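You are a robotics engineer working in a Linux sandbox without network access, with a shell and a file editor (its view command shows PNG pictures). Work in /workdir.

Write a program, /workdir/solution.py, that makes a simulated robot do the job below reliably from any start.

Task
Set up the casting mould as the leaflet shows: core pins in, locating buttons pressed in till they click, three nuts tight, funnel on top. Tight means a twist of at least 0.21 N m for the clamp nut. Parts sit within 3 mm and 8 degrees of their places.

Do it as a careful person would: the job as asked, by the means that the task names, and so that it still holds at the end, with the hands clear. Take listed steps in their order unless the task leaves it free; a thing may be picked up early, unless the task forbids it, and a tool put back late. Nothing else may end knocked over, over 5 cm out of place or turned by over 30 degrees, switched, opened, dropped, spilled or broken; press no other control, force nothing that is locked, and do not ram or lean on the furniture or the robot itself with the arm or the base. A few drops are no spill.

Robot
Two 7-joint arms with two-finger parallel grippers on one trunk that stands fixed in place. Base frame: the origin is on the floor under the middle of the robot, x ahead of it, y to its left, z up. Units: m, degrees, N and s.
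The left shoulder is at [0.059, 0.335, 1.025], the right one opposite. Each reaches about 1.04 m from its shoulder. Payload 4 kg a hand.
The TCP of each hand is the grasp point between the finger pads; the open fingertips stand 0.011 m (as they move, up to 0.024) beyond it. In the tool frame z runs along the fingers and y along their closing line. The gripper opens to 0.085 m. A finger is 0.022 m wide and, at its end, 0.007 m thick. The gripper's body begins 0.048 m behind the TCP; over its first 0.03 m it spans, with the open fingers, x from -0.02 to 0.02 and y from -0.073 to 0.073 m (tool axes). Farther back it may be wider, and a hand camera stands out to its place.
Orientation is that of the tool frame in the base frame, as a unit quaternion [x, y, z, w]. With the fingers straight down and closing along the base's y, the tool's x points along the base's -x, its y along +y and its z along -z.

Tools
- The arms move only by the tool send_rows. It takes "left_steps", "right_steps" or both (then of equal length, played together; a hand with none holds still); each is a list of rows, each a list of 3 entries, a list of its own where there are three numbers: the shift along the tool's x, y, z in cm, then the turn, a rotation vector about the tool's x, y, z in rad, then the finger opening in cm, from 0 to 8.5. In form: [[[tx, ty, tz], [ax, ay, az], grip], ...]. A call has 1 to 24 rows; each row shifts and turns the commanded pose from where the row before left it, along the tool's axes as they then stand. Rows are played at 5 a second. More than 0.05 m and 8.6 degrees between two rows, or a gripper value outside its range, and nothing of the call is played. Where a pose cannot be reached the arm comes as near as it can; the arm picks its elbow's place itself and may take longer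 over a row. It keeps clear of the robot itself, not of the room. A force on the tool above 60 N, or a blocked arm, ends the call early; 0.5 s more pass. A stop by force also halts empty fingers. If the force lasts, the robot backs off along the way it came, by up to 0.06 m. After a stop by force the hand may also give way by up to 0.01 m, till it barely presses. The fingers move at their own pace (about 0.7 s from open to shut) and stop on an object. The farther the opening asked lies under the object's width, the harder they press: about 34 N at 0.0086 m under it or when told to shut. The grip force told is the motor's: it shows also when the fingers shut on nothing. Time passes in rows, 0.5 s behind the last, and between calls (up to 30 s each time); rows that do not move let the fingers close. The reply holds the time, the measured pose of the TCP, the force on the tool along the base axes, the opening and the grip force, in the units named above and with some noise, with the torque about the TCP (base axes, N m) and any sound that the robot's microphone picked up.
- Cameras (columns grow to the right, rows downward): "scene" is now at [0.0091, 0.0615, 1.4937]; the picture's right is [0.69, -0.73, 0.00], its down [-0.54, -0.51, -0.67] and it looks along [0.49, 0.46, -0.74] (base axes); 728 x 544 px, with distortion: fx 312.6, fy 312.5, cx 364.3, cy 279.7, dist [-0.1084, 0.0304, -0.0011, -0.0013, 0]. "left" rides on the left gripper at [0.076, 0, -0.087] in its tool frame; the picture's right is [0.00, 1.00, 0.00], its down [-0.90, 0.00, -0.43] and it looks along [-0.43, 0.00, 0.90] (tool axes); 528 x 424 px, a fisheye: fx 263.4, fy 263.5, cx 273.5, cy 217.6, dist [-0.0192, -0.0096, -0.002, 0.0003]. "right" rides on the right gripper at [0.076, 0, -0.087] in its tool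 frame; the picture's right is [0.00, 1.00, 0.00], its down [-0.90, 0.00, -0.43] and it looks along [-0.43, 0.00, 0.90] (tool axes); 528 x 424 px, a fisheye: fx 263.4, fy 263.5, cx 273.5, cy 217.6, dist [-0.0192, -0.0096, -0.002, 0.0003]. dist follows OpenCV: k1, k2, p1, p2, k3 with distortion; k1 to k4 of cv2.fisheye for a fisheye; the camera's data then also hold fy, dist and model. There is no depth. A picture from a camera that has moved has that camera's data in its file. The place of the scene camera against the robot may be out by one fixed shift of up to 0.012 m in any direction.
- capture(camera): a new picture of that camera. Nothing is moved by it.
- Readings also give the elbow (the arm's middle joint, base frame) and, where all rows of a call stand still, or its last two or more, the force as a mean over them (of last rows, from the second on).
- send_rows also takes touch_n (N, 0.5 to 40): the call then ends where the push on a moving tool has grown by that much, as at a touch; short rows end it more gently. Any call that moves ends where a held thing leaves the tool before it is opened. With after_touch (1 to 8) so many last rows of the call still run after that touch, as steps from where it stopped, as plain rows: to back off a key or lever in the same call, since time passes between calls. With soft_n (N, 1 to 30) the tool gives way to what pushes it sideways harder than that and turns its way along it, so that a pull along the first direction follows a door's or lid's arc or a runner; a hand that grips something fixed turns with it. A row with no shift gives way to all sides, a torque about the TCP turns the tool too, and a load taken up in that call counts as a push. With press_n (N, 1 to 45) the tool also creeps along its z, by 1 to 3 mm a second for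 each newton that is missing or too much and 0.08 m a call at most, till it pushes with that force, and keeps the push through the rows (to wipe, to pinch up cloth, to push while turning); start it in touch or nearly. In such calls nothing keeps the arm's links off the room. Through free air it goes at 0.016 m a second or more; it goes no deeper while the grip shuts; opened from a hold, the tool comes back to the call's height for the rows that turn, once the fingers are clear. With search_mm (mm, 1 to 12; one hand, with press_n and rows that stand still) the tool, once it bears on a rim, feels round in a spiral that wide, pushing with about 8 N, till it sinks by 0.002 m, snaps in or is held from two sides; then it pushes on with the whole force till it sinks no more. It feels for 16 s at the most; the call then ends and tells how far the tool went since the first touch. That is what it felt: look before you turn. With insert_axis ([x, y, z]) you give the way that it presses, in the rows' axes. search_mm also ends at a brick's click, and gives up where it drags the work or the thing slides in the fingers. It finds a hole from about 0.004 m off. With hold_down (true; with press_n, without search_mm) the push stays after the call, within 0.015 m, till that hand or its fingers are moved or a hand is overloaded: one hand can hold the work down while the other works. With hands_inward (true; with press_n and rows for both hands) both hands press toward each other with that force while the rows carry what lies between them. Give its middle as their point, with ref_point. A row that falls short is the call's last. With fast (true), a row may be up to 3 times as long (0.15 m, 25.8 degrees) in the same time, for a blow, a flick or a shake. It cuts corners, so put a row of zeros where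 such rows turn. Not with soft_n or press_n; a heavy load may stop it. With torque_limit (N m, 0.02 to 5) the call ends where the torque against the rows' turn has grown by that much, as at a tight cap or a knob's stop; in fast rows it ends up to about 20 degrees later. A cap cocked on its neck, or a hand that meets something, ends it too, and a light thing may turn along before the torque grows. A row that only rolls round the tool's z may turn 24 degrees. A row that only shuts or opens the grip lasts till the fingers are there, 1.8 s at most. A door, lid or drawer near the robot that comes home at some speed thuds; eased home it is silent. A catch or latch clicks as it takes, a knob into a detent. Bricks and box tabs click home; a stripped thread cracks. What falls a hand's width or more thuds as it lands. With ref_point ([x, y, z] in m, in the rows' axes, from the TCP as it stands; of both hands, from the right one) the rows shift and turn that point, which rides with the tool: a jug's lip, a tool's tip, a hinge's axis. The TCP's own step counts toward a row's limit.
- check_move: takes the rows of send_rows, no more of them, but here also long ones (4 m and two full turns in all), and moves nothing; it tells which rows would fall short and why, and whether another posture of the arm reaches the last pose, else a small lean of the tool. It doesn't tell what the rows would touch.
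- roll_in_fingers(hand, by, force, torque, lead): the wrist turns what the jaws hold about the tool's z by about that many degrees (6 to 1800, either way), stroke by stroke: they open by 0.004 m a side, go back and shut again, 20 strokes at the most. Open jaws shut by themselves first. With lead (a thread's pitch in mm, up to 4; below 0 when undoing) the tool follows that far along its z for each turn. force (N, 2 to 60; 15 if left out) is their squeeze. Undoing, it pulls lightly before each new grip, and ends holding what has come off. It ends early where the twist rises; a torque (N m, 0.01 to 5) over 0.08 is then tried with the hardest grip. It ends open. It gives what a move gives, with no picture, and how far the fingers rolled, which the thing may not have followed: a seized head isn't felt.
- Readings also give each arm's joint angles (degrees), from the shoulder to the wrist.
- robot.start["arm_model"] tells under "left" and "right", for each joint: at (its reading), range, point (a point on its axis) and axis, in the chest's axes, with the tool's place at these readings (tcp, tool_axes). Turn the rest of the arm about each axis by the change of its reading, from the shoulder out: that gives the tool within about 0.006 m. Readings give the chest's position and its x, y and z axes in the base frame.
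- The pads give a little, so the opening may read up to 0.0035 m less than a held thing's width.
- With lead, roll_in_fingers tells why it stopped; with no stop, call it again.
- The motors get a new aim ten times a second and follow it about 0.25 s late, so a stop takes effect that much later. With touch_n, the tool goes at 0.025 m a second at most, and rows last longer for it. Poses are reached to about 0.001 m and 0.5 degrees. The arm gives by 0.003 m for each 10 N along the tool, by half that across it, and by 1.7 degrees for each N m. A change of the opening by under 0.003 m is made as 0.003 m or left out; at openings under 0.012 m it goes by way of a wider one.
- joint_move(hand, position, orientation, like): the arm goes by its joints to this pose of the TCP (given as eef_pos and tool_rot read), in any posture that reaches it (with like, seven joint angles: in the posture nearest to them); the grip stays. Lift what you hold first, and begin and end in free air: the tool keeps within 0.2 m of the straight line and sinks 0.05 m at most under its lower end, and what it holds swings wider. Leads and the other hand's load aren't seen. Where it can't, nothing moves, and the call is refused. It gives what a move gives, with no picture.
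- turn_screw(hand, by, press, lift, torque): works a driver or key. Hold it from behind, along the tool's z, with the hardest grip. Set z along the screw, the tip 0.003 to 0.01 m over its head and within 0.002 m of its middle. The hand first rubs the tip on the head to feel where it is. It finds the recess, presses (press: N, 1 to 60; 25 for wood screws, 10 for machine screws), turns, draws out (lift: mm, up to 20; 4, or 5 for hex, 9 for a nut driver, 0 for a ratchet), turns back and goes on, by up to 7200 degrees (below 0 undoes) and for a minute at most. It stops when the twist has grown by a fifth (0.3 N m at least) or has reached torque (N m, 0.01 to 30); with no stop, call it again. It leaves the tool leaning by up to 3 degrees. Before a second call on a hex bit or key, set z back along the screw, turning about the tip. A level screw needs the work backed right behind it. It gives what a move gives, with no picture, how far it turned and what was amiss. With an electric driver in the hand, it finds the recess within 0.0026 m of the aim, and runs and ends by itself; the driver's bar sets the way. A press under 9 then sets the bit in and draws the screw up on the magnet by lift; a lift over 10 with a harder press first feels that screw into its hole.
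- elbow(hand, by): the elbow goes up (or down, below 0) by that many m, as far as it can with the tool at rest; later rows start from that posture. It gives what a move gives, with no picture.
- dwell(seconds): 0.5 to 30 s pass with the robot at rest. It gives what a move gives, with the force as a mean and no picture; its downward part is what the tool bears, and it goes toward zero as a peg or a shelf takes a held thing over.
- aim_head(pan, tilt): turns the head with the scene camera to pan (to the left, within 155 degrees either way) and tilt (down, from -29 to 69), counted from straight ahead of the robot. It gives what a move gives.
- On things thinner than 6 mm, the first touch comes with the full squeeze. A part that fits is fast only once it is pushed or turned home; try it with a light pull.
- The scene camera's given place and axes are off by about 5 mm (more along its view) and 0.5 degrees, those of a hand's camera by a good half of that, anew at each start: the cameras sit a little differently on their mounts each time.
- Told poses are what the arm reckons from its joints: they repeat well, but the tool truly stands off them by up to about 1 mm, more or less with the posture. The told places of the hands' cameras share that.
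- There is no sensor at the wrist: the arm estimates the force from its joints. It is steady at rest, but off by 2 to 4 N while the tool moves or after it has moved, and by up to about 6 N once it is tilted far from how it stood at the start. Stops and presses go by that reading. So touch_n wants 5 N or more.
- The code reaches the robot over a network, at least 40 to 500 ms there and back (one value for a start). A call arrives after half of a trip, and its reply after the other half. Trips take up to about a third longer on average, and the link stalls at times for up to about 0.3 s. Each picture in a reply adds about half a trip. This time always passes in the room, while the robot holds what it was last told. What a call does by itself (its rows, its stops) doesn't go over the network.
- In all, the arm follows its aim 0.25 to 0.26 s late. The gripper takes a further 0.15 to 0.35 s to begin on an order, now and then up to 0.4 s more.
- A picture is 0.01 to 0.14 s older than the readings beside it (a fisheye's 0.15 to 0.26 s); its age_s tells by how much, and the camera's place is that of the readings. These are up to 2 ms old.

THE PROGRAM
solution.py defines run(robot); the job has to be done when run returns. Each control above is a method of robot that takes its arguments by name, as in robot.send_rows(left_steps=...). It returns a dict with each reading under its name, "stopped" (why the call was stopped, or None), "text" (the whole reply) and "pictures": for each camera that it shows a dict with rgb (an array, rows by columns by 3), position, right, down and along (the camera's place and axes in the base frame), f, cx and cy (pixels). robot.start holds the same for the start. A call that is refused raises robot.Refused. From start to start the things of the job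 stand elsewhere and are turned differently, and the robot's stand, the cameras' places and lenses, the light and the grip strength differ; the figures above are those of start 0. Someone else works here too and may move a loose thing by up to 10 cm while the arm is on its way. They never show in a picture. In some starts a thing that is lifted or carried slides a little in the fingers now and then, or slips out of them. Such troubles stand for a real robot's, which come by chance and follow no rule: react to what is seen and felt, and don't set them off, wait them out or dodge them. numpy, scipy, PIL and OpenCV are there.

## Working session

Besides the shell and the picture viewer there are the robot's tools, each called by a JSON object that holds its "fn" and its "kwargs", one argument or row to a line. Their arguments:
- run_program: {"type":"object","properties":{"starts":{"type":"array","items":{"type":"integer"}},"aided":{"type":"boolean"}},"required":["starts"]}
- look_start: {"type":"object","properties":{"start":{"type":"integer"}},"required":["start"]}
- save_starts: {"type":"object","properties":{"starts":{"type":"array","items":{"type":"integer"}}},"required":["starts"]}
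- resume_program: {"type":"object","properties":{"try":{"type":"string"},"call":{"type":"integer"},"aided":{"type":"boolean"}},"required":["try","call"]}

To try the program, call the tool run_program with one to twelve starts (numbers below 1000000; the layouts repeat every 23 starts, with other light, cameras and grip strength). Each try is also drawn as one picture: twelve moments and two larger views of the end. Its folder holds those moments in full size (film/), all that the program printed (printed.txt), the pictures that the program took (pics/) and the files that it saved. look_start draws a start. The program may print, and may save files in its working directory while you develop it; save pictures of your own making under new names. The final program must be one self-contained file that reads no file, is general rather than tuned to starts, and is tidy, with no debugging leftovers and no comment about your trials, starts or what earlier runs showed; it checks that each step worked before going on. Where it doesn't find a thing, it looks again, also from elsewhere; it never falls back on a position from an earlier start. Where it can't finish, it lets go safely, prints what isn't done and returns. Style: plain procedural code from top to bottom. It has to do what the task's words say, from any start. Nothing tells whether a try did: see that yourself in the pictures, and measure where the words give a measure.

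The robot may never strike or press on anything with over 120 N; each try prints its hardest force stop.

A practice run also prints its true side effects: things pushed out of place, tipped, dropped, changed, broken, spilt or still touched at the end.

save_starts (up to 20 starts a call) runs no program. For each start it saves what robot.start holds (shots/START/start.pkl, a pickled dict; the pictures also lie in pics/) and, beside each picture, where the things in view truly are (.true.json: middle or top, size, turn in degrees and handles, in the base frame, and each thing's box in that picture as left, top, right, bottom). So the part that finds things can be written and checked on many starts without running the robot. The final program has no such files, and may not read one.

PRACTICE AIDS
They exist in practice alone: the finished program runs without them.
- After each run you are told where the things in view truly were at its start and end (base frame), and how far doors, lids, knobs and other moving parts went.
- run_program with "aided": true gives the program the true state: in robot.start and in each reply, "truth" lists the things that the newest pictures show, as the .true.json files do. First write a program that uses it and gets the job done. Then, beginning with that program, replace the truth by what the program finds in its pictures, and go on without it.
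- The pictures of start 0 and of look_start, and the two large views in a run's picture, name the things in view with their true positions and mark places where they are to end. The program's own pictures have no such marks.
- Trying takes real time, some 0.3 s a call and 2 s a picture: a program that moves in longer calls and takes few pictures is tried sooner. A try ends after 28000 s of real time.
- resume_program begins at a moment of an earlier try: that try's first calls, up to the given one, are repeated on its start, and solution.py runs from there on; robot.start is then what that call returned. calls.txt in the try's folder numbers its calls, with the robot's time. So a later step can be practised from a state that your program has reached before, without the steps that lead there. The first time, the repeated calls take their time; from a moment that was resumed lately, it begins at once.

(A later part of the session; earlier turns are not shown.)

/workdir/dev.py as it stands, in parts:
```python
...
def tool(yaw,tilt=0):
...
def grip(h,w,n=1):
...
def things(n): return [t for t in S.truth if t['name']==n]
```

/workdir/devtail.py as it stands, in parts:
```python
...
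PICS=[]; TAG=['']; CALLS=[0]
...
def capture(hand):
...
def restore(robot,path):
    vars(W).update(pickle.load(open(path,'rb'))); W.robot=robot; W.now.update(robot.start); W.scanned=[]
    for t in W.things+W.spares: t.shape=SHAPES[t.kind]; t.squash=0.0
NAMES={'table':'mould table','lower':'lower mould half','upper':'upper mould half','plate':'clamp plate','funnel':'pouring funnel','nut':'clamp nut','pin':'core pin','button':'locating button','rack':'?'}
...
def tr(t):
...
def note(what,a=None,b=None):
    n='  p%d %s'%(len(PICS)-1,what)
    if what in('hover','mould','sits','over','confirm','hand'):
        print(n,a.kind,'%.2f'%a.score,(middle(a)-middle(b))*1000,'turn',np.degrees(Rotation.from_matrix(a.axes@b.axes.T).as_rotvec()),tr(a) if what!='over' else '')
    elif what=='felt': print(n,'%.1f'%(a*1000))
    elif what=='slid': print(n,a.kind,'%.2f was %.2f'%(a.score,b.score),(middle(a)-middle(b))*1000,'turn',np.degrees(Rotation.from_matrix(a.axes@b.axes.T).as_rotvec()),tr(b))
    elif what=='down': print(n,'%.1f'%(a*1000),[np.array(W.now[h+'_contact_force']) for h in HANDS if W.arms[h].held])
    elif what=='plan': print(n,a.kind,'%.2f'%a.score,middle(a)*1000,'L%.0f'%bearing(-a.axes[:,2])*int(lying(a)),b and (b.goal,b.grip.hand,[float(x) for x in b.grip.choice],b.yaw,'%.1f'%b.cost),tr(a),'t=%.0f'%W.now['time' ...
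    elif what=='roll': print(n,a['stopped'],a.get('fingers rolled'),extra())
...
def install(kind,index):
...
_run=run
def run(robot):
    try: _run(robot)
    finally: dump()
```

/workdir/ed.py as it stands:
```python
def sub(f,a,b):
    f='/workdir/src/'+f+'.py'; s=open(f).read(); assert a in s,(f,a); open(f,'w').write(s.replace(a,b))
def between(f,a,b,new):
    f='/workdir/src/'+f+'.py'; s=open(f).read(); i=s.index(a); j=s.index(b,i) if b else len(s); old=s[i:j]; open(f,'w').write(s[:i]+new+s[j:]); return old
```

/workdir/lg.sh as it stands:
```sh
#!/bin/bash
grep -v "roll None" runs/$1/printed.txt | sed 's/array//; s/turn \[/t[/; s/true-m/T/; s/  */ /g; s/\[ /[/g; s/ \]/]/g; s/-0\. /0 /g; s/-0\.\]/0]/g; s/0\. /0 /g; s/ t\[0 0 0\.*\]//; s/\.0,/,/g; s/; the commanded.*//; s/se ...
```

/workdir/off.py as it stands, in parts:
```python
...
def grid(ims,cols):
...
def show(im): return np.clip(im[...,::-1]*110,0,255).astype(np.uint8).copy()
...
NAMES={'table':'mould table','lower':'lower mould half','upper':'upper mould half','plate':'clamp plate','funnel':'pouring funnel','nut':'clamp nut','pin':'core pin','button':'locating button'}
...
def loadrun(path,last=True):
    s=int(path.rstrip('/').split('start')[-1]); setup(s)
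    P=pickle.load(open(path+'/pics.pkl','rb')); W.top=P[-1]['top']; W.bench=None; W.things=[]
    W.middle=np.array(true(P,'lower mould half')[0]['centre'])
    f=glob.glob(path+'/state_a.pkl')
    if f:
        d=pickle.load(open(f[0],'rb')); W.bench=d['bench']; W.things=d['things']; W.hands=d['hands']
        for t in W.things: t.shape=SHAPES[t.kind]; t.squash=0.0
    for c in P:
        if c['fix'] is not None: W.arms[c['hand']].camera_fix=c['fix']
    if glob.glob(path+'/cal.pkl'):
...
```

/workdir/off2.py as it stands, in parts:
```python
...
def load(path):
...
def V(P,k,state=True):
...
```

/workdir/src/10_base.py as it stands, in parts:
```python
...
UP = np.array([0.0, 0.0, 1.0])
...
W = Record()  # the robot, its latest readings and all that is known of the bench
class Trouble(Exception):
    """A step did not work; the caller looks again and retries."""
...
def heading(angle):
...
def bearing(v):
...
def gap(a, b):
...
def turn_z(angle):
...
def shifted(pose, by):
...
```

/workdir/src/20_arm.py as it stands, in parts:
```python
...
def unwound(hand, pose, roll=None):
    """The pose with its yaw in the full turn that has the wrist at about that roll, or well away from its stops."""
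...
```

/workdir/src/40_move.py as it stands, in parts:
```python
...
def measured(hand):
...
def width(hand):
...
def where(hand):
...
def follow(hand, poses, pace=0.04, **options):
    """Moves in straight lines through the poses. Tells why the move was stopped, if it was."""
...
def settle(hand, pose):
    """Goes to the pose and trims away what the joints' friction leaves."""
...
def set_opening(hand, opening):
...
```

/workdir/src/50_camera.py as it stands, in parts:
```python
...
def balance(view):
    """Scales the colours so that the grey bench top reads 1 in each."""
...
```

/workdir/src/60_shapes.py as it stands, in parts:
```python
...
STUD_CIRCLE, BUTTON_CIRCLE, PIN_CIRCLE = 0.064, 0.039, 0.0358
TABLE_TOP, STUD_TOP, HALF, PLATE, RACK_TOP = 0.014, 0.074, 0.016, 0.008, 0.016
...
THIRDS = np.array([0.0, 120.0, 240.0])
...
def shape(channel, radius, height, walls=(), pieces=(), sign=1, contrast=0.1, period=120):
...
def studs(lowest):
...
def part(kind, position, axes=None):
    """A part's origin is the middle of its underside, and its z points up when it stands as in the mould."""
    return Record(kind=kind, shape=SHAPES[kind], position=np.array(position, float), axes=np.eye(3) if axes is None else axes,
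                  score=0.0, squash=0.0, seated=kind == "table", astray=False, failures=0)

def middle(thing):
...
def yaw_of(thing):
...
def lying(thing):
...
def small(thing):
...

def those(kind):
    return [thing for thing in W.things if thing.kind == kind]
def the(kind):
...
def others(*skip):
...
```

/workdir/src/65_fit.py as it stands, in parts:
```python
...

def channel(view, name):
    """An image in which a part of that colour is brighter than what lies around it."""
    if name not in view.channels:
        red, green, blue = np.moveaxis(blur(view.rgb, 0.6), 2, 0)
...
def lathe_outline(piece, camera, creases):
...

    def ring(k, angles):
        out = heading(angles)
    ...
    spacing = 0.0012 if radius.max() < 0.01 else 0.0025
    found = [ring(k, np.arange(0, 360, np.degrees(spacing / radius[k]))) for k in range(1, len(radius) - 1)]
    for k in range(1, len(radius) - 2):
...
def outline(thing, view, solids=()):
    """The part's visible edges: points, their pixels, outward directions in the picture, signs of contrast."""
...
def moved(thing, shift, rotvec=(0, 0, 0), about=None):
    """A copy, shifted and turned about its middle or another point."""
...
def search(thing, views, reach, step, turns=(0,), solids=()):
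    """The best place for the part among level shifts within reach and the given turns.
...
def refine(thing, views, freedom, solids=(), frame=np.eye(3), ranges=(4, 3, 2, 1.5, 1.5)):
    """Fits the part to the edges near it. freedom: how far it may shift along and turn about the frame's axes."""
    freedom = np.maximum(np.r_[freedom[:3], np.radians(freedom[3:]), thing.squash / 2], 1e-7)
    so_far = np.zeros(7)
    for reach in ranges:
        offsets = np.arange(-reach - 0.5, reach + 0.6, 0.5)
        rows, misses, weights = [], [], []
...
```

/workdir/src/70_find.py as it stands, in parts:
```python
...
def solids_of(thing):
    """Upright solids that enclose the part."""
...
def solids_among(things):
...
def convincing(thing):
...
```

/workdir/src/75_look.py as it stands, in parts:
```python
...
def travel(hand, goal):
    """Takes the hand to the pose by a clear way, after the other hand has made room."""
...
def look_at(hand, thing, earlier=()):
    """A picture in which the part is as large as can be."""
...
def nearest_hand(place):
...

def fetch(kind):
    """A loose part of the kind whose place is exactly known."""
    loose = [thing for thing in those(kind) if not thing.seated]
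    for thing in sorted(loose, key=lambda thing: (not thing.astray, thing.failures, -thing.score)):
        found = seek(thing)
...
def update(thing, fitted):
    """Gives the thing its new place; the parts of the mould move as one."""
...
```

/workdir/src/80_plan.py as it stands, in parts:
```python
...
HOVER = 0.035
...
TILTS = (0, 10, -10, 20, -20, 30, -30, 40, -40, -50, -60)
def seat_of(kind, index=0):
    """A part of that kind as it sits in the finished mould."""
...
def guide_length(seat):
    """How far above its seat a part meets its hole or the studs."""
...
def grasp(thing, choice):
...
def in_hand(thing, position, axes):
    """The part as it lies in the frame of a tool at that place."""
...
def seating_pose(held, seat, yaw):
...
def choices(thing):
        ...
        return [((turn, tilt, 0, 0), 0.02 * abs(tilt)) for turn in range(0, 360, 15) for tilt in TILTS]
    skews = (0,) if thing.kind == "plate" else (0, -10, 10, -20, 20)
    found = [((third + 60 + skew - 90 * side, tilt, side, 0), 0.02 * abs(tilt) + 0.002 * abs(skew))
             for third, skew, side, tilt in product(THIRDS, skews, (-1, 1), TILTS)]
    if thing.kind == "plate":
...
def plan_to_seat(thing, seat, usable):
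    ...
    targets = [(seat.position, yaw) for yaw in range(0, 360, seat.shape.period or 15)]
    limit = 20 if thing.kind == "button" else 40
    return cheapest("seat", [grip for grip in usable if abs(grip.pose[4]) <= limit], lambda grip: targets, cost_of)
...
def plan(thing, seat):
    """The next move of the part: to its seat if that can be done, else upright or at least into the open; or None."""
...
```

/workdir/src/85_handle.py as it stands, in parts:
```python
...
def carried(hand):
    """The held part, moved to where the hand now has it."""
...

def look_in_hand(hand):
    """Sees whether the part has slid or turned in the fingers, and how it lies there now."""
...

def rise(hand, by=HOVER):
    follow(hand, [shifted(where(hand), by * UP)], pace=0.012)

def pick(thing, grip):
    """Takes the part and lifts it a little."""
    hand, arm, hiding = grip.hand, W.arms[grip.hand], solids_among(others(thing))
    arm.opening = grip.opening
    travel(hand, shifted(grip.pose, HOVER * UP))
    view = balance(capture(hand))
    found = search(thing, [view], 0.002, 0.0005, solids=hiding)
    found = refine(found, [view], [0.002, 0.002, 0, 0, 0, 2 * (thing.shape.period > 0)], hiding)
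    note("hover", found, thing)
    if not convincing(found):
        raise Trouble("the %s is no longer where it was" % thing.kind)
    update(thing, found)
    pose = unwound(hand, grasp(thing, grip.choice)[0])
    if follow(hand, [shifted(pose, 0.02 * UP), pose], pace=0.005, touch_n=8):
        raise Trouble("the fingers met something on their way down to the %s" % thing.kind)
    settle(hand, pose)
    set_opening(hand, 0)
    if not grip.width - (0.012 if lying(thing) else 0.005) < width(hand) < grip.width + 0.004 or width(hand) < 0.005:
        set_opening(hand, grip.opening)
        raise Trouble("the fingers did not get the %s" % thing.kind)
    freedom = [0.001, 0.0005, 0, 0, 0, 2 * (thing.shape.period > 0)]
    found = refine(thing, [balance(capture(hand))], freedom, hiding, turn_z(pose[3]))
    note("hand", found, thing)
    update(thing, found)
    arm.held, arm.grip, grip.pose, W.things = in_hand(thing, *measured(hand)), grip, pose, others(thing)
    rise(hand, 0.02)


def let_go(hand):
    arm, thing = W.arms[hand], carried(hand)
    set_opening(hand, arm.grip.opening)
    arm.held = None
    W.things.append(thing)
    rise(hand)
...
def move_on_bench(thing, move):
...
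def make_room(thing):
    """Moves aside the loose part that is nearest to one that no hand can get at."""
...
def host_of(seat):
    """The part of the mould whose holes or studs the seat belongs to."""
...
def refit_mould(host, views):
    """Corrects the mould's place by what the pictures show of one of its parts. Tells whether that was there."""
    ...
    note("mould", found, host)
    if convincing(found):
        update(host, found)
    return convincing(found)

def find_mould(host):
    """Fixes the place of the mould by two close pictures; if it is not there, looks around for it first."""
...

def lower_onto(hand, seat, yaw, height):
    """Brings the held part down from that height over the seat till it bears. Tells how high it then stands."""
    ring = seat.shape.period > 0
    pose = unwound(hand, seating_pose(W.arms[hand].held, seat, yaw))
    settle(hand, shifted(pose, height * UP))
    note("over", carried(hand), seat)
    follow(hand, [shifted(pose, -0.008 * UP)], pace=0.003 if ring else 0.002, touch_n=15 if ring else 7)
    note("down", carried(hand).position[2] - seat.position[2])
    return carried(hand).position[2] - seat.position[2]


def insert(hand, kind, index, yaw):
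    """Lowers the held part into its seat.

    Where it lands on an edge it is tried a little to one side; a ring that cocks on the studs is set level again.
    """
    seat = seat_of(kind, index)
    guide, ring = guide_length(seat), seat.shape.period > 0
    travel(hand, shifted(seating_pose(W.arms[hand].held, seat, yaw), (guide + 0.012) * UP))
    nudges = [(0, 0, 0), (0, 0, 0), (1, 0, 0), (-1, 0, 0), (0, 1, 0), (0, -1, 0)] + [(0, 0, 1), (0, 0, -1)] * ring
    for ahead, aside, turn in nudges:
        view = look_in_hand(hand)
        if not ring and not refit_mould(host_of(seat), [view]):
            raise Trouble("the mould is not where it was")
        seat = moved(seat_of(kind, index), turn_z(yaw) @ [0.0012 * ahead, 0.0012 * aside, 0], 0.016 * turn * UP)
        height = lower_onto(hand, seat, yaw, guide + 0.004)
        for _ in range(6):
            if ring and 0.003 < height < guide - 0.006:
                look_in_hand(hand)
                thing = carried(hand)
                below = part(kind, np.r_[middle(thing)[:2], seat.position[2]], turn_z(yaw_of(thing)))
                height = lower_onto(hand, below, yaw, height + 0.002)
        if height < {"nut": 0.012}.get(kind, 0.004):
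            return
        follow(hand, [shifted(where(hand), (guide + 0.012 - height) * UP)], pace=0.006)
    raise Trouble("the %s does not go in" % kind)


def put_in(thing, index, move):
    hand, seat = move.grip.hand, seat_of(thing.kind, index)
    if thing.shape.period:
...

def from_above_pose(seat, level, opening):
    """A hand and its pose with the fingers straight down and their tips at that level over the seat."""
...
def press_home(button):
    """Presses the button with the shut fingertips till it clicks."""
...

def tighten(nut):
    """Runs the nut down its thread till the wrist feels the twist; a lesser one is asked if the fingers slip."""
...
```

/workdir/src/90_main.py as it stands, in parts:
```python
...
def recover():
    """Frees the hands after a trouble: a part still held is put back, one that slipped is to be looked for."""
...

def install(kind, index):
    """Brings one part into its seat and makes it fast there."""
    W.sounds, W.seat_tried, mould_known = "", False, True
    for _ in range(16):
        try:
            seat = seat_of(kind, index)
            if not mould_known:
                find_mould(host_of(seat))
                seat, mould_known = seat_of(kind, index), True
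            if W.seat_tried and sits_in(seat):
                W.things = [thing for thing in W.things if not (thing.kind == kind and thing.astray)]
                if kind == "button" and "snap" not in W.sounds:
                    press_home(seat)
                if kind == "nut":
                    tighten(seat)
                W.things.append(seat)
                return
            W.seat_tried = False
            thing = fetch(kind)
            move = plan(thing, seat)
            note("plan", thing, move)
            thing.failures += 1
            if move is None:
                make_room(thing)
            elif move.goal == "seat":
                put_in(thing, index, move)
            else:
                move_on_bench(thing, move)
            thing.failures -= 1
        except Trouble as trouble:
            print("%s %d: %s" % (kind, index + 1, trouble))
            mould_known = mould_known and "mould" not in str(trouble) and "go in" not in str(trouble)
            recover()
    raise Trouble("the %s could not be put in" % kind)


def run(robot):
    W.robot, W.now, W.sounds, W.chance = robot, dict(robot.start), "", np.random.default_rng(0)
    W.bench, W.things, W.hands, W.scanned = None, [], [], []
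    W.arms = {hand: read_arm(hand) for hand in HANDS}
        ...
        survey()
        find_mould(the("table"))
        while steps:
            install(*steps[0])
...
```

```bash
cd /workdir && ./lg.sh 029_start1 | sed -n '30,125p'
```

```text
 p26 hover pin 0.70 [0.2 1.8 0] T [-0.1 -1. 0.4] yaw 97.0 tilt 0
 p27 hand pin 0.51 [0.1 0 0.] T [-0.2 0.1 0.4] yaw 97.0 tilt 0
 p28 slid pin 0.42 was 0.42 [-0.1 0 -0.4] T [-0.6 0 0.6] yaw 112.0 tilt 0
 p28 mould lower 0.73 [0.9 -0.6 0] t[0 0 0.2] T [-0.7 -0.7 0.4] yaw 60.0 tilt 0
 p28 over pin 0.51 [-0.1 0.3 12.5] t[0.1 0.2 -15.1] 
 p28 down -0.4 [([0.6, -0.5, 0.9])]
 p29 sits pin 0.57 [-0.5 -0.5 3.] T [0.8 0 -2.6] yaw 112.0 tilt 0
[saved pin1 at t=274.40]
 p31 plan pin 0.73 [758.5 -407.2 881.6] ('seat', 'right', [30, 10, 0, 0.0], 120, '0.2') T [0.5 -0.8 0.4] yaw 125.0 tilt 0 t=291
 p32 hover pin 0.71 [-0.2 -0.7 0] T [0.8 -0.1 0.4] yaw 125.0 tilt 0
 p33 hand pin 0.54 [0.5 0.3 0.] T [0.3 -0.4 0.4] yaw 125.0 tilt 0
 p34 slid pin 0.48 was 0.33 [-0.4 0 2.] t[-7.8 -4.5 0] T [-0.2 0.5 0.2] yaw -145.0 tilt 0
 p34 mould lower 0.66 [-0.8 -0.2 0.] t[0 0 -0.3] T [0.1 -0.5 0.4] yaw 60.0 tilt 0
 p34 over pin 0.48 [0.3 0.3 13.1] t[-0.1 -0.1 60.4] 
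 p34 down 9.6 [([-1.3, -0.5, 0.1])]
 p35 slid pin 0.48 was 0.40 [0 0 0.1] t[7.8 4.5 0] T [0.4 0.8 -0.8] yaw -144.0 tilt 16
 p35 mould lower 0.65 [0 0.3 0.] t[0 0 0.4] T [0.1 -0.8 0.4] yaw 60.0 tilt 0
 p35 over pin 0.48 [-0.1 0.3 13.2] t[0.1 -0.1 60.1] 
 p35 down 9.0 [([0.2, -0.8, 1.])]
 p36 slid pin 0.41 was 0.24 [0.1 0.1 -0.7] t[10.4 6. 0.] T [0.8 0.4 -0.5] yaw -142.0 tilt 14
 p36 mould lower 0.66 [-0.2 -0.2 0] t[0 0 -0.2] T [0.4 -0.6 0.4] yaw 60.0 tilt 0
 p36 over pin 0.41 [-0.4 -0.7 13.1] t[0.6 -0.4 60.6] 
 p36 down 7.6 [([0.4, -0.3, 0.3])]
 p37 slid pin 0.41 was 0.40 [-0.1 0.1 0.3] t[2.6 1.5 0.] T [0 0.5 0.1] yaw -139.0 tilt 5
 p37 mould lower 0.68 [0 0 0] T [0.4 0.4 0.4] yaw 60.0 tilt 0
 p37 over pin 0.41 [-0.6 0 13.] t[-0.1 -0.1 60.4] 
 p37 down 0.3 [([-0.1, -0.7, 0.5])]
 p38 sits pin 0.61 [0.5 -1. 1.] T [-0.1 0.2 -0.6] yaw -139.0 tilt 0
[saved pin2 at t=373.30]
 p40 plan pin 0.77 [246.5 -388. 881.6] ('seat', 'right', [150, 10, 0, 0.0], 45, '0.2') T [0.5 0 0.4] yaw -159.0 tilt 0 t=381
 p41 hover pin 0.71 [-0.2 0.2 0] T [0.6 -0.2 0.4] yaw -159.0 tilt 0
 p42 hand pin 0.53 [-0.2 -0.1 0.] T [0.8 -0.1 0.4] yaw -159.0 tilt 1
 p43 slid pin 0.47 was 0.45 [0.4 0.8 -1.1] t[-2.1 2.1 0.] T [-0.1 -0.2 0.] yaw 96.0 tilt 1
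 p43 mould lower 0.74 [0.5 0.7 0] t[0 0 -0.4] T [-0.1 -0.3 0.4] yaw 60.0 tilt 0
 p43 over pin 0.53 [0 0 12.5] t[-0.2 0 -134.5] 
 p43 down -0.4 [([0.3, -0.8, 1.8])]
 p44 sits pin 0.59 [-0.5 0 1.] T [0.5 -1.2 -0.6] yaw 95.0 tilt 0
[saved button0 at t=422.10]
 p46 plan button 0.45 [691.7 -434.1 876.1] L-77 ('stand', 'right', [0, 30, 1, 0.0], 80, '0.0') T [0.3 -0.9 0.9] yaw -77.0 tilt 90 t=431
 p47 hover button 0.37 [1.2 -0.7 0.] T [-0.9 -0.2 0.9] yaw -77.0 tilt 90
 p48 hand button 0.36 [0.3 -0.4 0.] T [-0.2 0.2 0.9] yaw -135.0 tilt 90
 p50 plan button 0.48 [280.4 -450.4 876.1] L-89 ('lay', 'right', [0, 0, 0, 0.0], 180, '0.5') T [0.6 0.4 0.9] yaw -90.0 tilt 90 t=481
 p51 hover button 0.48 [1.7 -0.9 0] T [-1.1 1.2 0.9] yaw -90.0 tilt 90
 p52 hand button 0.32 [0.2 0.1 0] T [-0.4 1.2 0.9] yaw 1.0 tilt 90
 p54 plan button 0.38 [242. -444.6 876.1] L-141 ('stand', 'right', [0, 30, 1, 0.0], 80, '0.1') T [1. 0.6 0.9] yaw -144.0 tilt 90 t=521
 p55 hover button 0.52 [-0.1 -0.7 0] T [1.1 1.3 0.9] yaw -144.0 tilt 90
 p56 hand button 0.27 [0 -0.3 0.] T [1. 0.6 0.9] yaw 127.0 tilt 90
 p58 plan button 0.42 [635.6 -454.9 879.4] ('seat', 'right', [30, 0, 0, 0.0], 210, '0.2') T [0.4 -0.1 0.6] yaw 79.0 tilt 0 t=566
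 p59 hover button 0.31 [1.6 1.4 0] T [-1.2 -1.5 0.6] yaw 79.0 tilt 0
 p60 hand button 0.41 [-0.9 -0.3 0] T [-0.3 -1.1 1.6] yaw 79.0 tilt 1
 p61 slid button 0.35 was 0.18 [0.5 0.8 1.6] t[-1.5 2.6 0] T [0.7 0.5 1.1] yaw -102.0 tilt 1
 p61 mould lower 0.69 [0 -1.5 0.] t[0 0 -0.1] T [-0.1 1.2 0.4] yaw 60.0 tilt 0
 p61 over button 0.35 [-0.2 0.4 11.4] t[-0.2 0.2 150.2] 
 ! 337 snap stopped in row 8 (right hand): the force on the tool changed by as much as was asked
 p61 down 1.5 [([-1.4, -0.3, -1.7])]
 p62 sits button 0.42 [0.5 1. 0.] T [-0.6 0 0.6] yaw -102.0 tilt 0
[saved button1 at t=607.50]
 p64 plan button 0.43 [501. -451.5 876.1] L-180 ('stand', 'right', [0, 30, 1, 0.0], 80, '0.1') T [0 -0.5 0.9] yaw 90.0 tilt 90 t=617
 p65 hover button 0.53 [-1.9 -1.6 0.] T [2. 1.1 0.9] yaw 90.0 tilt 90
 p66 hand button 0.16 [-0.4 0 0.] T [1.3 0.1 0.9] yaw 90.0 tilt 90
 p68 plan button 0.28 [545.3 -411.8 879.4] ('seat', 'right', [30, 0, 0, 0.0], 150, '0.2') T [0.7 0.8 0.6] yaw 77.0 tilt 0 t=663
 p69 hover button 0.26 [0.2 1.3 0] T [0.5 -0.5 0.6] yaw 77.0 tilt 0
 p70 hand button 0.28 [0.1 0.2 0.] T [-0.5 -0.7 0.6] yaw 76.0 tilt 1
 p71 slid button 0.58 was 0.45 [-0.4 0 -1.] t[1.5 2.6 0.] T [0.6 0.4 0.5] yaw -164.0 tilt 1
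 p71 mould lower 0.68 [0 0.3 0.] T [-0.1 0.8 0.4] yaw 60.0 tilt 0
 p71 over button 0.58 [-0.4 0.1 10.8] t[0 -0.1 90.5] 
 p71 down 0.2 [([-1.7, -1.1, 1.6])]
 ! 393 snap stopped in row 5 (right hand): the force on the tool changed by as much as was asked
 p72 sits button 0.47 [-0.5 0 0.] T [1. 0 0.6] yaw -164.0 tilt 0
[saved button2 at t=705.10]
 p74 plan button 0.37 [604.7 -410.1 879.4] ('seat', 'right', [30, 0, 0, 0.0], 270, '0.2') T [0.3 -0.9 0.6] yaw 44.0 tilt 0 t=714
 p75 hover button 0.44 [0.3 -0.4 0] T [0 -0.6 0.6] yaw 44.0 tilt 0
 p76 hand button 0.26 [0.2 0.3 0.] T [-0.2 0.2 0.6] yaw 44.0 tilt 0
 p77 slid button 0.43 was 0.24 [0.4 0.4 2.2] t[-3. 0 0] T [0.1 0 0.2] yaw -76.0 tilt 0
 p77 mould lower 0.68 [1. 0.1 0.] t[0 0 -0.1] T [-1. 0.8 0.4] yaw 60.0 tilt 0
 p77 over button 0.43 [-0.4 0 11.4] t[0 -0.3 -149.3] 
 ! 428 snap stopped in row 8 (right hand): the force on the tool changed by as much as was asked
 p77 down 2.0 [([-0.4, 0 , -1.8])]
 p78 sits button 0.44 [1. -0.5 -1.] T [-1.6 1.2 1.6] yaw -75.0 tilt 0
[saved upper0 at t=761.60]
 p79 plan upper 0.86 [570.4 -613.2 877.6] ('seat', 'right', [150, 0, -1, 0.0], 120, '0.0') T [-0.4 0.2 0.4] yaw 165.0 tilt 0 t=765
 p80 mould table 0.54 [-1.3 0.3 0.] t[0 0 0.8] T [0.3 0.4 0.4] yaw 180.0 tilt 0
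 p81 hover upper 0.83 [-0.5 -0.4 0] T [0.1 0.6 0.4] yaw 165.0 tilt 0
upper 1: the fingers did not get the upper
 p82 plan upper 0.79 [570.2 -615.9 877.6] ('seat', 'right', [150, 0, -1, 0.0], 240, '0.1') T [-0.2 0.9 0.4] yaw 165.0 tilt 0 t=794
 p83 mould table 0.55 [0 0.1 0.] t[0 0 0.1] T [0.3 0.3 0.4] yaw 180.0 tilt 0
 p84 hover upper 0.82 [-0.7 0.5 0] T [0.5 0.4 0.4] yaw 165.0 tilt 0
upper 1: the fingers did not get the upper
 p85 plan upper 0.75 [569.8 -617.7 877.6] ('seat', 'right', [270, 0, -1, 0.0], 240, '0.1') T [0.2 0.7 0.4] yaw 165.0 tilt 0 t=820
 p86 mould table 0.51 [0 0 0] t[0 0 -0.3] T [0.3 0.3 0.4] yaw 180.0 tilt 0
 p87 hover upper 0.86 [0.8 0.6 0] T [-0.6 0.1 0.4] yaw 165.0 tilt 0
 p88 hand upper 0.88 [1.8 -0.2 0] t[0 0 -0.5] T [-1.3 0.3 0.4] yaw 165.0 tilt 0
 p89 slid upper 0.80 was 0.81 [0.1 0.1 -0.3] t[-0.1 0.1 -0.1] T [0.4 0.8 0.6] yaw 60.0 tilt 0
 p89 over upper 0.88 [-0.3 0 47.8] t[-0.2 -0.4 -119.8] 
 p89 down 0.3 [([-0.7, 1.1, -1.9])]
 p90 sits upper 0.81 [0.5 -0.5 -2.] T [-0.2 0.8 2.4] yaw 60.0 tilt 0
```

```bash
cd /workdir && ./lg.sh 029_start1 | sed -n '126,140p'; cat > t_u.py <<'E'
from off2 import *
ims=[]
P=load('runs/029_start1')
for k in (92,93,94,95,96,97):
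    v=V(P,k); c=v.c
    if c['held']:
        kind,p,a=c['held']; t=part(kind,c['tool'][0]+c['tool'][1]@p,c['tool'][1]@a)
    else:
        t=the('plate') if those('plate') else the('upper')
    e=outline(t,v); im=show(v.rgb)
    for p in e.pixels: cv2.circle(im,(int(round(p[0])),int(round(p[1]))),1,(0,255,0),-1)
    ims.append(im); print(k,c['tag'],c['width'],c['pose'],[x for x in c['truth'] if x['name']==NAMES['plate']])
cv2.imwrite('v/a.png',grid(ims,3))
E
python3 t_u.py
```

```text
[saved plate0 at t=862.60]
 p91 plan plate 0.88 [765.8 -548.7 873.6] ('seat', 'right', [210, -20, 1, 0.0], 240, '0.7') T [12.2 -6.3 0.4] yaw -119.0 tilt 0 t=867
 p92 mould table 0.67 [-0.1 0 0.] t[0 0 0.2] T [0.4 0.4 0.4] yaw 180.0 tilt 0
 p93 hover plate 0.85 [0.1 0.2 0.] T [12.1 -6.4 0.4] yaw -119.0 tilt 0
 p94 hand plate 0.04 [-0.3 -0.1 0] t[0 0 -0.6] T [9.4 -4.3 0.4] yaw -113.0 tilt 0
 p95 slid plate 0.11 was 0.05 [-0.8 0 3.9] T [5.1 4.8 -3.] yaw -46.0 tilt 7
 p95 over plate 0.04 [0 0.2 32.4] t[0 -0.1 0] 
 p95 down 17.8 [([-0.5, 0.9, -0.1])]
 p96 slid plate 0.06 was -0.01 [0 0.4 -6.] t[2.6 -1.5 0] T [3.8 4.2 -4.2] yaw -44.0 tilt 13
 p96 over plate 0.04 [-0.3 0.3 19.5] t[0 -0.1 0] 
 p96 down 17.7 [([-1.8, -1. , 0.7])]
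 p97 slid plate 0.06 was -0.00 [0 0 -5.] t[5.3 -3. 0.] T [3.8 4. -4.3] yaw -44.0 tilt 13
 p97 over plate 0.04 [-0.1 0.1 19.6] t[0 0.2 0.] 
 p97 down 17.7 [([-0.4, -0.4, 0.4])]
 p98 slid plate 0.06 was -0.00 [-0.4 0.4 -8.1] t[3.1 -1.7 0.1] T [3.5 3.7 -4.1] yaw -44.0 tilt 13
92 run/install/install/put_in 0.0756 [  0.41  -0.55   1.   239.87 -20.39] [{'name': 'clamp plate', 'centre': [0.778, -0.555, 0.874], 'size': [0.137, 0.119, 0.008], 'yaw': -119.0, 'tilt': 0, 'foot_top_z': [0.87, 0.878]}]
93 install/install/put_in/pick 0.0313 [  0.76  -0.57   0.93 181.45 -20.17] [{'name': 'clamp plate', 'centre': [0.778, -0.555, 0.874], 'size': [0.137, 0.119, 0.008], 'yaw': -119.0, 'tilt': 0, 'foot_top_z': [0.87, 0.878]}]
94 install/install/put_in/pick 0.0136 [  0.76  -0.57   0.9  181.28 -20.04] [{'name': 'clamp plate', 'centre': [0.775, -0.553, 0.874], 'size': [0.137, 0.119, 0.008], 'yaw': -113.0, 'tilt': 0, 'foot_top_z': [0.87, 0.878]}]
95 install/put_in/insert/look_in_hand 0.0115 [  0.4   -0.55   0.98 240.61 -20.07] [{'name': 'clamp plate', 'centre': [0.394, -0.53, 0.956], 'size': [0.137, 0.119, 0.008], 'yaw': -46.0, 'tilt': 7, 'foot_top_z': [0.941, 0.97]}]
96 install/put_in/insert/look_in_hand 0.0115 [  0.41  -0.55   0.96 240.61 -20.07] [{'name': 'clamp plate', 'centre': [0.394, -0.531, 0.933], 'size': [0.137, 0.119, 0.008], 'yaw': -44.0, 'tilt': 13, 'foot_top_z': [0.91, 0.956]}]
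97 install/put_in/insert/look_in_hand 0.0115 [  0.41  -0.55   0.96 240.61 -20.23] [{'name': 'clamp plate', 'centre': [0.394, -0.531, 0.933], 'size': [0.137, 0.119, 0.008], 'yaw': -44.0, 'tilt': 13, 'foot_top_z': [0.911, 0.956]}]
```

View /workdir/v/a.png

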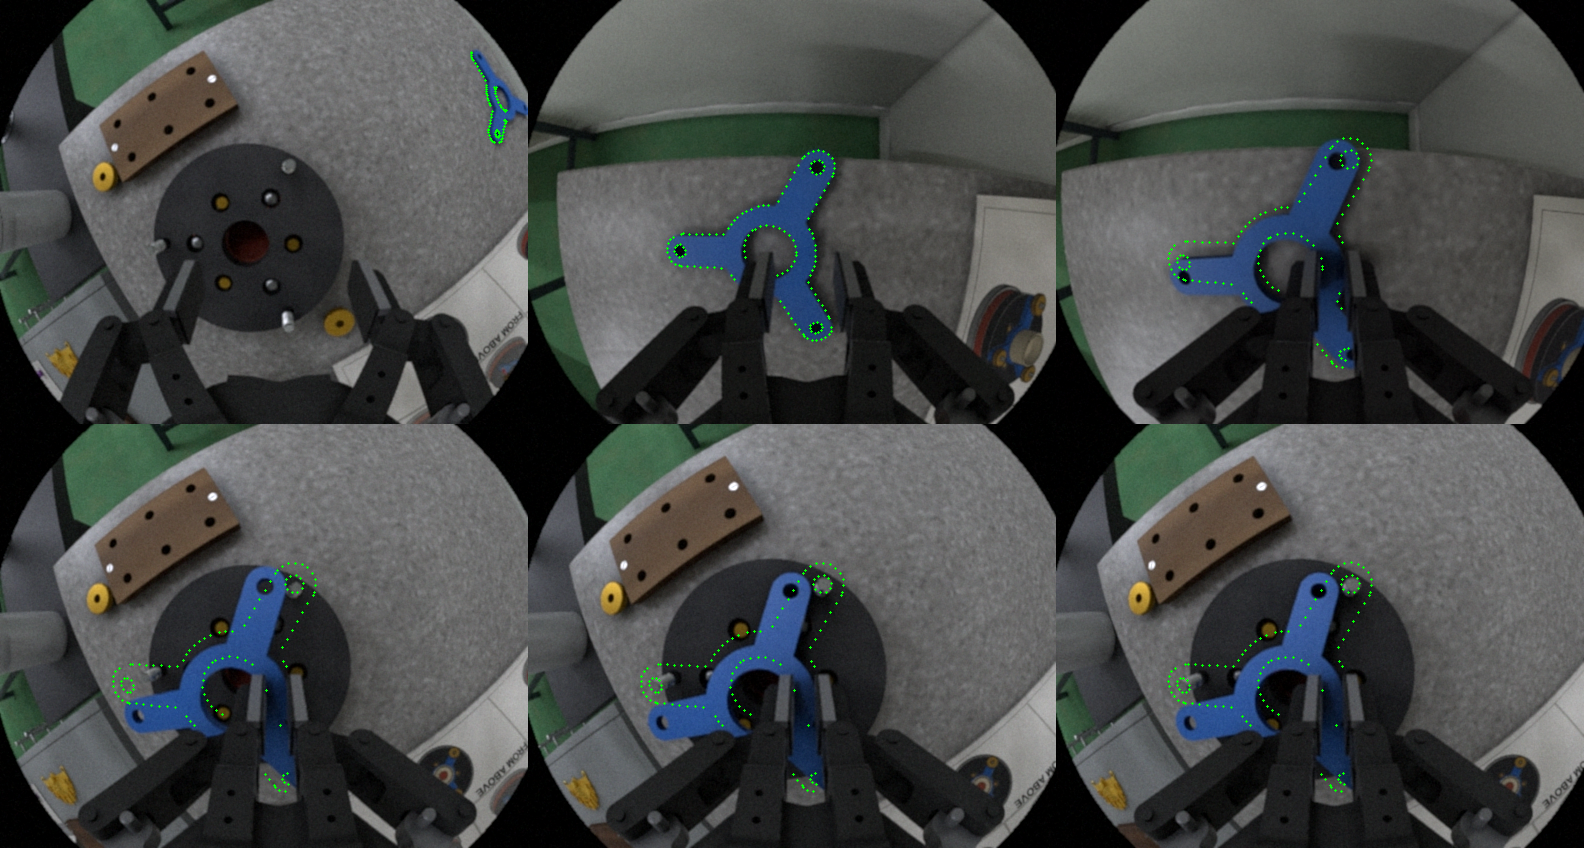

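```bash
cd /workdir && python3 - <<'E'
from ed import *
sub('65_fit','''    """Fits the part to the edges near it. freedom: how far it may shift along and turn about the frame's axes."""
    freedom = np.maximum(np.r_[freedom[:3], np.radians(freedom[3:]), thing.squash / 2], 1e-7)''','''    """Fits the part to the edges near it.

    freedom: how far it may shift along the frame's axes, turn about them and, if given, be squashed by the fingers.
    """
    freedom = np.maximum(np.r_[freedom[:3], np.radians(freedom[3:6]), sum(freedom[6:])], 1e-7)''')
sub('65_fit','''

def channel(view, name):''','''

FAR = (16, 12, 8, 6, 4, 3, 2, 1.5, 1.5)  # shrinking search ranges in pixels, for a part that may be well off


def channel(view, name):''')
sub('60_shapes','''def those(kind):''','''def ring(thing):
    """Whether the part is one of the three that go over the studs."""
    return thing.kind in ("lower", "upper", "plate")


def those(kind):''')
sub('65_fit','def ring(k, angles):','def rim(k, angles):')
sub('65_fit','found = [ring(k,','found = [rim(k,')
sub('80_plan','''    skews = (0,) if thing.kind == "plate" else (0, -10, 10, -20, 20)
    found = [((third + 60 + skew - 90 * side, tilt, side, 0), 0.02 * abs(tilt) + 0.002 * abs(skew))
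             for third, skew, side, tilt in product(THIRDS, skews, (-1, 1), TILTS)]''','''    skews, tilts = ((0,), (0,)) if thing.kind == "plate" else ((0, -10, 10, -20, 20), TILTS)
    found = [((third + 60 + skew - 90 * side, tilt, side, 0), 0.02 * abs(tilt) + 0.002 * abs(skew))
             for third, skew, side, tilt in product(THIRDS, skews, (-1, 1), tilts)]''')
sub('80_plan','''limit = 20 if thing.kind == "button" else 40''','''limit = {"plate": 10, "nut": 30, "funnel": 40}.get(thing.kind, 20)''')
sub('75_look','''def fetch(kind):
    """A loose part of the kind whose place is exactly known."""
    loose = [thing for thing in those(kind) if not thing.seated]
    for thing in sorted(loose, key=lambda thing: (not thing.astray, thing.failures, -thing.score)):''','''def fetch(kind):
    """A loose part of the kind whose place is exactly known; one that has been worked on comes first."""
    loose = [thing for thing in those(kind) if not thing.seated]
    for thing in sorted(loose, key=lambda thing: (not thing.astray, thing.failures, not thing.handled, -thing.score)):''')
sub('60_shapes','astray=False, failures=0','astray=False, handled=False, failures=0')
between('85_handle','def look_in_hand(hand):','def rise(','''def fit_held_ring(thing, view, frame, give):
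    """Fits a ring in the fingers, which squash it if it is rubber; give is 0 while it still lies on the bench."""
    freedom = [0.003, 0.003, 0.003 * give, 3 * give, 3 * give, 4, 0.03 * (thing.kind != "plate")]
    starts = [moved(thing, 0, frame @ np.radians([0, pitch * give, turn]), view.tool[0])
              for pitch in (0, -10, 10) for turn in (0, -8, 8)]
    best = max((refine(start, [view], freedom, frame=frame, ranges=FAR) for start in starts), key=lambda trial: trial.score)
    return refine(best, [view], freedom, frame=frame)


def look_in_hand(hand, view):
    """Takes from the picture how the part lies in the fingers, if it has slid or turned there."""
    thing, frame = carried(hand), turn_z(where(hand)[3])
    before = search(thing, [view], 0.0004, 0.0004)
    if ring(thing):
        found = fit_held_ring(thing, view, frame, 1)
    else:
        trials = {(sag, pitch): search(moved(thing, -0.001 * sag * UP, np.radians(pitch) * frame[:, 1]), [view], 0.0004, 0.0004)
                  for sag in range(-2, 9) for pitch in range(-18, 19, 3)}
        found = trials[max(trials, key=lambda key: trials[key].score - 0.01 * abs(key[0]) - 0.004 * abs(key[1]))]
    note("slid", found, before)
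    if convincing(found) and found.score > before.score + (0.03 if ring(thing) else 0.1):
        update(thing, found)
        W.arms[hand].held = in_hand(thing, *measured(hand))
    if ring(thing) and found.score < 0.5:
        raise Trouble("the %s lies askew in the fingers" % thing.kind)


''')
between('85_handle','def pick(thing, grip):','def let_go(','''def pick(thing, grip):
    """Takes the part and lifts it a little."""
    hand, arm, hiding = grip.hand, W.arms[grip.hand], solids_among(others(thing))
    arm.opening = grip.opening
    travel(hand, shifted(grip.pose, HOVER * UP))
    view = balance(capture(hand))
    found = refine(search(thing, [view], 0.002, 0.0005, solids=hiding), [view], [0.002, 0.002, 0, 0, 0, 2 * ring(thing)], hiding)
    note("hover", found, thing)
    if not convincing(found):
        raise Trouble("the %s is no longer where it was" % thing.kind)
    update(thing, moved(found, 0.6 * small(thing) * (thing.position - found.position)))
    pose = unwound(hand, grasp(thing, grip.choice)[0])
    if follow(hand, [shifted(pose, 0.02 * UP), pose], pace=0.005, touch_n=8):
        raise Trouble("the fingers met something on their way down to the %s" % thing.kind)
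    settle(hand, pose)
    set_opening(hand, 0)
    position, axes = measured(hand)
    if ring(thing):
        found = fit_held_ring(thing, balance(capture(hand)), turn_z(pose[3]), 0)
    else:
        found = moved(thing, axes[:, 1] * ((position - middle(thing)) @ axes[:, 1]))
    note("hand", found, thing)
    give = 0.012 if lying(thing) or ring(thing) else 0.005
    if not max(grip.width - give, 0.005) < width(hand) < grip.width + 0.004 or (ring(thing) and found.score < 0.5):
        set_opening(hand, grip.opening)
        raise Trouble("the fingers did not get the %s" % thing.kind)
    update(thing, found)
    arm.held, arm.grip, grip.pose, W.things = in_hand(thing, position, axes), grip, pose, others(thing)
    rise(hand, 0.02)


''')
sub('85_handle','''    arm.held = None
    W.things.append(thing)''','''    arm.held, thing.squash, thing.handled = None, 0.0, True
    W.things.append(thing)''')
sub('85_handle','''    if convincing(found):
        update(host, found)
    return convincing(found)''','''    W.mould_known = convincing(found)
    if W.mould_known:
        update(host, found)
    return W.mould_known''')
between('85_handle','def lower_onto(','def from_above_pose(','''def lower_onto(hand, seat, yaw, height):
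    """Brings the held part down from that height over the seat till it bears. Tells how high it then stands."""
    pose = unwound(hand, seating_pose(W.arms[hand].held, seat, yaw))
    settle(hand, shifted(pose, height * UP))
    note("over", carried(hand), seat)
    follow(hand, [shifted(pose, -0.008 * UP)], pace=0.003 if ring(seat) else 0.002, touch_n=10 if ring(seat) else 7)
    note("down", carried(hand).position[2] - seat.position[2])
    return carried(hand).position[2] - seat.position[2]


def highest_hole(thing):
    """The level of the ring's underside at the highest of its holes for the studs."""
    return thing.position[2] + (STUD_CIRCLE * heading(THIRDS) @ thing.axes[2]).max()


def slip_over_studs(hand, index, yaw):
    """Lowers the held ring over the studs. Where it lands on one, it is tried a little to one side."""
    seat = seat_of(W.arms[hand].held.thing.kind)
    guide = guide_length(seat)
    for ahead, aside, turn in ((0, 0, 0), (0, 0, 0), (0, 1, 0), (0, -1, 0), (1, 0, 0), (-1, 0, 0), (0, 0, 1), (0, 0, -1)):
        look_in_hand(hand, balance(capture(hand)))
        if abs(carried(hand).axes[:, 2] @ measured(hand)[1][:, 1]) > np.radians(2.5):
            break
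        aim = moved(seat, turn_z(yaw) @ [0.001 * ahead, 0.001 * aside, 0], 0.014 * turn * UP)
        height = lower_onto(hand, aim, yaw, guide + 0.004)
        for _ in range(3):
            if height < 0.003:
                return
            look_in_hand(hand, balance(capture(hand)))
            thing = carried(hand)
            if highest_hole(thing) > W.top + STUD_TOP - 0.005:
                break
            aim = part(thing.kind, np.r_[middle(thing)[:2], seat.position[2]], turn_z(yaw_of(thing)))
            height = lower_onto(hand, aim, yaw, thing.position[2] - seat.position[2] + 0.002)
        else:
            return
        follow(hand, [shifted(where(hand), (guide + 0.012 - height) * UP)], pace=0.006)
    W.mould_known = False
    raise Trouble("the %s does not go over the studs" % seat.kind)


def lower_into_seat(hand, index, yaw):
    """Lowers the held part into its hole or onto its stud. Where it lands on an edge, it is tried a little to one side."""
    kind = W.arms[hand].held.thing.kind
    for attempt, (ahead, aside) in enumerate(((0, 0), (0, 0), (1, 0), (-1, 0), (0, 1), (0, -1))):
        view = balance(capture(hand))
        if attempt:
            look_in_hand(hand, view)
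        if not refit_mould(host_of(seat_of(kind)), [view]):
            raise Trouble("the mould is not where it was")
        seat = moved(seat_of(kind, index), turn_z(yaw) @ [0.0018 * ahead, 0.0013 * aside, 0])
        height = lower_onto(hand, seat, yaw, guide_length(seat) + 0.006)
        if height < 0.65 * guide_length(seat):
            return
        follow(hand, [shifted(where(hand), (guide_length(seat) + 0.012 - height) * UP)], pace=0.006)
    W.mould_known = False
    raise Trouble("the %s does not go in" % kind)


def put_in(thing, index, move):
    """Takes the part to its seat. A ring hides the studs, so the hand first looks at them from where it will bring it."""
    hand, seat = move.grip.hand, seat_of(thing.kind, index)
    if ring(thing):
        travel(hand, shifted(seating_pose(move.grip.held, seat, move.yaw), (guide_length(seat) + 0.025) * UP))
        if not refit_mould(host_of(seat), [balance(capture(hand))]):
            raise Trouble("the mould is not where it was")
    pick(thing, move.grip)
    W.seat_tried = True
    travel(hand, shifted(seating_pose(W.arms[hand].held, seat, move.yaw), (guide_length(seat) + 0.014) * UP))
    (slip_over_studs if ring(thing) else lower_into_seat)(hand, index, move.yaw)
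    if thing.kind == "button" and "snap" not in W.sounds:
        follow(hand, [shifted(where(hand), -0.012 * UP)], pace=0.002, touch_n=12)
    let_go(hand)
    thing.astray = True


def find_in_seat(seat):
    """The part as the pictures show it in its seat or on the way into it, or None."""
    hand, views = nearest_hand(seat.position), []
    hiding = solids_of(the("lower")) if small(seat) else ()
    highest = {"pin": 0.005, "button": 0.005, "funnel": 0.008, "nut": 0.012}.get(seat.kind, guide_length(seat) - 0.005)
    W.things.append(seat)
    try:
        for _ in range(2):
            views.append(look_at(hand, seat, views))
            lifts = np.arange(-0.002, highest + 0.008, 0.008 if ring(seat) else 0.001)
            trials = [search(moved(seat, lift * UP), views, 0.001, 0.0005, solids=hiding) for lift in lifts]
            if ring(seat):
                trials = [refine(trial, views, [0.001, 0.001, 0.005, 3, 3, 1], ranges=FAR) for trial in trials]
            found = max(trials, key=lambda trial: trial.score)
            note("sits", found, seat)
            if convincing(found) and found.position[2] - seat.position[2] < highest and gap(found.position, seat.position) < 0.004:
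                return found
        return None
    finally:
        W.things = others(seat)


''')
sub('85_handle','''def tighten(nut):''','''def press_down(thing, seat):
    """Presses a ring that has stuck on the studs down with the shut fingertips, on its high side."""
    for _ in range(4):
        if thing is None:
            break
        if highest_hole(thing) < seat.position[2] + 0.003:
            return
        spot = thing.position + 0.025 * heading(bearing(-thing.axes[:, 2]))
        hand, pose = from_above_pose(part(thing.kind, spot), thing.shape.height, 0)
        W.arms[hand].opening = 0
        travel(hand, shifted(pose, 0.015 * UP))
        follow(hand, [shifted(pose, (seat.position[2] - spot[2] - 0.003) * UP)], pace=0.003, touch_n=15)
        rise(hand, 0.06)
        thing = find_in_seat(seat)
    raise Trouble("the %s does not go down the studs" % seat.kind)


def tighten(nut):''')
between('90_main','def install(kind, index):','def run(robot):','''def install(kind, index):
    """Brings one part into its seat and makes it fast there."""
    W.sounds, W.seat_tried = "", False
    for _ in range(16):
        try:
            if not W.mould_known:
                find_mould(host_of(seat_of(kind)))
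            seat = seat_of(kind, index)
            found = W.seat_tried and find_in_seat(seat)
            if found:
                W.things = [thing for thing in W.things if not (thing.kind == kind and thing.astray)]
                if ring(seat):
                    press_down(found, seat)
                if kind == "button" and "snap" not in W.sounds:
                    press_home(seat)
                if kind == "nut":
                    tighten(seat)
                W.things.append(seat)
                return
            W.seat_tried = False
            thing = fetch(kind)
            move = plan(thing, seat)
            note("plan", thing, move)
            thing.failures += 1
            if move is None:
                make_room(thing)
            elif move.goal == "seat":
                put_in(thing, index, move)
            else:
                move_on_bench(thing, move)
            thing.failures -= 1
        except Trouble as trouble:
            print("%s %d: %s" % (kind, index + 1, trouble))
            recover()
    raise Trouble("the %s could not be put in" % kind)


''')
sub('90_main','''        find_mould(the("table"))
''','')
sub('90_main','''W.bench, W.things, W.hands, W.scanned = None, [], [], []''','''W.bench, W.things, W.hands, W.scanned, W.mould_known = None, [], [], [], False''')
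E
sed -i 's/t.squash=0.0/t.squash=0.0; t.handled=False/' off.py off2.py devtail.py
python3 - <<'E'
s=open('/workdir/devtail.py').read()
s=s.replace("W.scanned=[]\n","W.scanned=[]; W.mould_known=getattr(W,'mould_known',True)\n")
s=s.replace("tr(a) if what!='over' else '')","tr(a) if what!='over' else '','sq%.1f w%.1f'%(a.squash*100,1000*width(PICS[-1]['hand'])) if what=='hand' else '')")
s=s.replace("as_rotvec()),tr(b))","as_rotvec()),tr(a),'sq%.1f'%(a.squash*100))")
open('/workdir/devtail.py','w').write(s)
E
cat t_plan.py; python3 t_plan.py 2>&1 | cut -c1-220
```

```text
from off import *
import json
def world(s):
    setup(s); T={}
    for f in glob.glob(f'/workdir/shots/{s}/pics/*.true.json'):
        for t in json.load(open(f))['things']: T[(t['name'],tuple(t['centre']))]=t
    W.things=[]; W.top=0.87; W.chance=np.random.default_rng(0)
    for k,n in NAMES.items():
        for t in T.values():
            if t['name']==n:
                p=tpart(k,t)
                if k=='plate': p.position+=0.0135*heading(t['yaw']-90)
                W.things.append(p)
                if k=='table': yaw=t['yaw']
    yaw,o=min(((-90,(0.535,0.39)),(180,(0.39,-0.535)),(-135,(0.619,-0.138))),key=lambda a:gap(a[1],the('table').position)); o=np.r_[o,0.87]
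    R=turn_z(yaw); W.middle=o
    W.bench=Record(centre=o+R@[-0.14,0.065,0],yaw=yaw,half=np.array([0.3,0.29]),leaflet=(-0.28,0.14,0.109))
    W.things.append(part('rack',o+R@[0.016,-0.143,0],R))
    W.hands=[h for h in HANDS if gap(W.arms[h].shoulder,the('lower').position)<0.85]
    return R,o
def do(t,p,seat):
    pose={'seat':lambda:seating_pose(p.grip.held,seat,p.yaw),'stand':lambda:upright_pose(p.grip.held,p.place,p.yaw),'lay':lambda:laying_pose(p.grip,p.place,p.yaw)}[p.goal]()
    print('%s%s%d%s(%.1f)'%(p.grip.hand[0].upper(),p.goal[:2],p.grip.pose[4],'/%d'%p.grip.choice[0] if p.goal=='lay' else 'a'*bool(p.grip.choice[3]),p.cost),end=' ')
    n=as_held(p.grip.held,pose[:3],tool_axes(pose)); t.position,t.axes=n.position,n.axes
if __name__=='__main__':
  for s in map(int,sys.argv[1:]):
    R,o=world(s); print('==',s,len(W.hands),end=' ')
    t0=time.time()
    for kind in STEPS:
        for i,t in enumerate([t for t in W.things if t.kind==kind]):
            seat=seat_of(kind,i); print('|',kind[:3],end=' ') if i==0 else print(',',end='')
            for n in range(5):
                p=plan(t,seat)
                if p is None: print('FAIL',((t.position-o)@R*1000)[:2],end=' '); break
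                do(t,p,seat)
                if p.goal=='seat': break
            t.position,t.axes,t.seated=seat.position,seat.axes,True
    print('%.0fs'%(time.time()-t0),flush=True)
```

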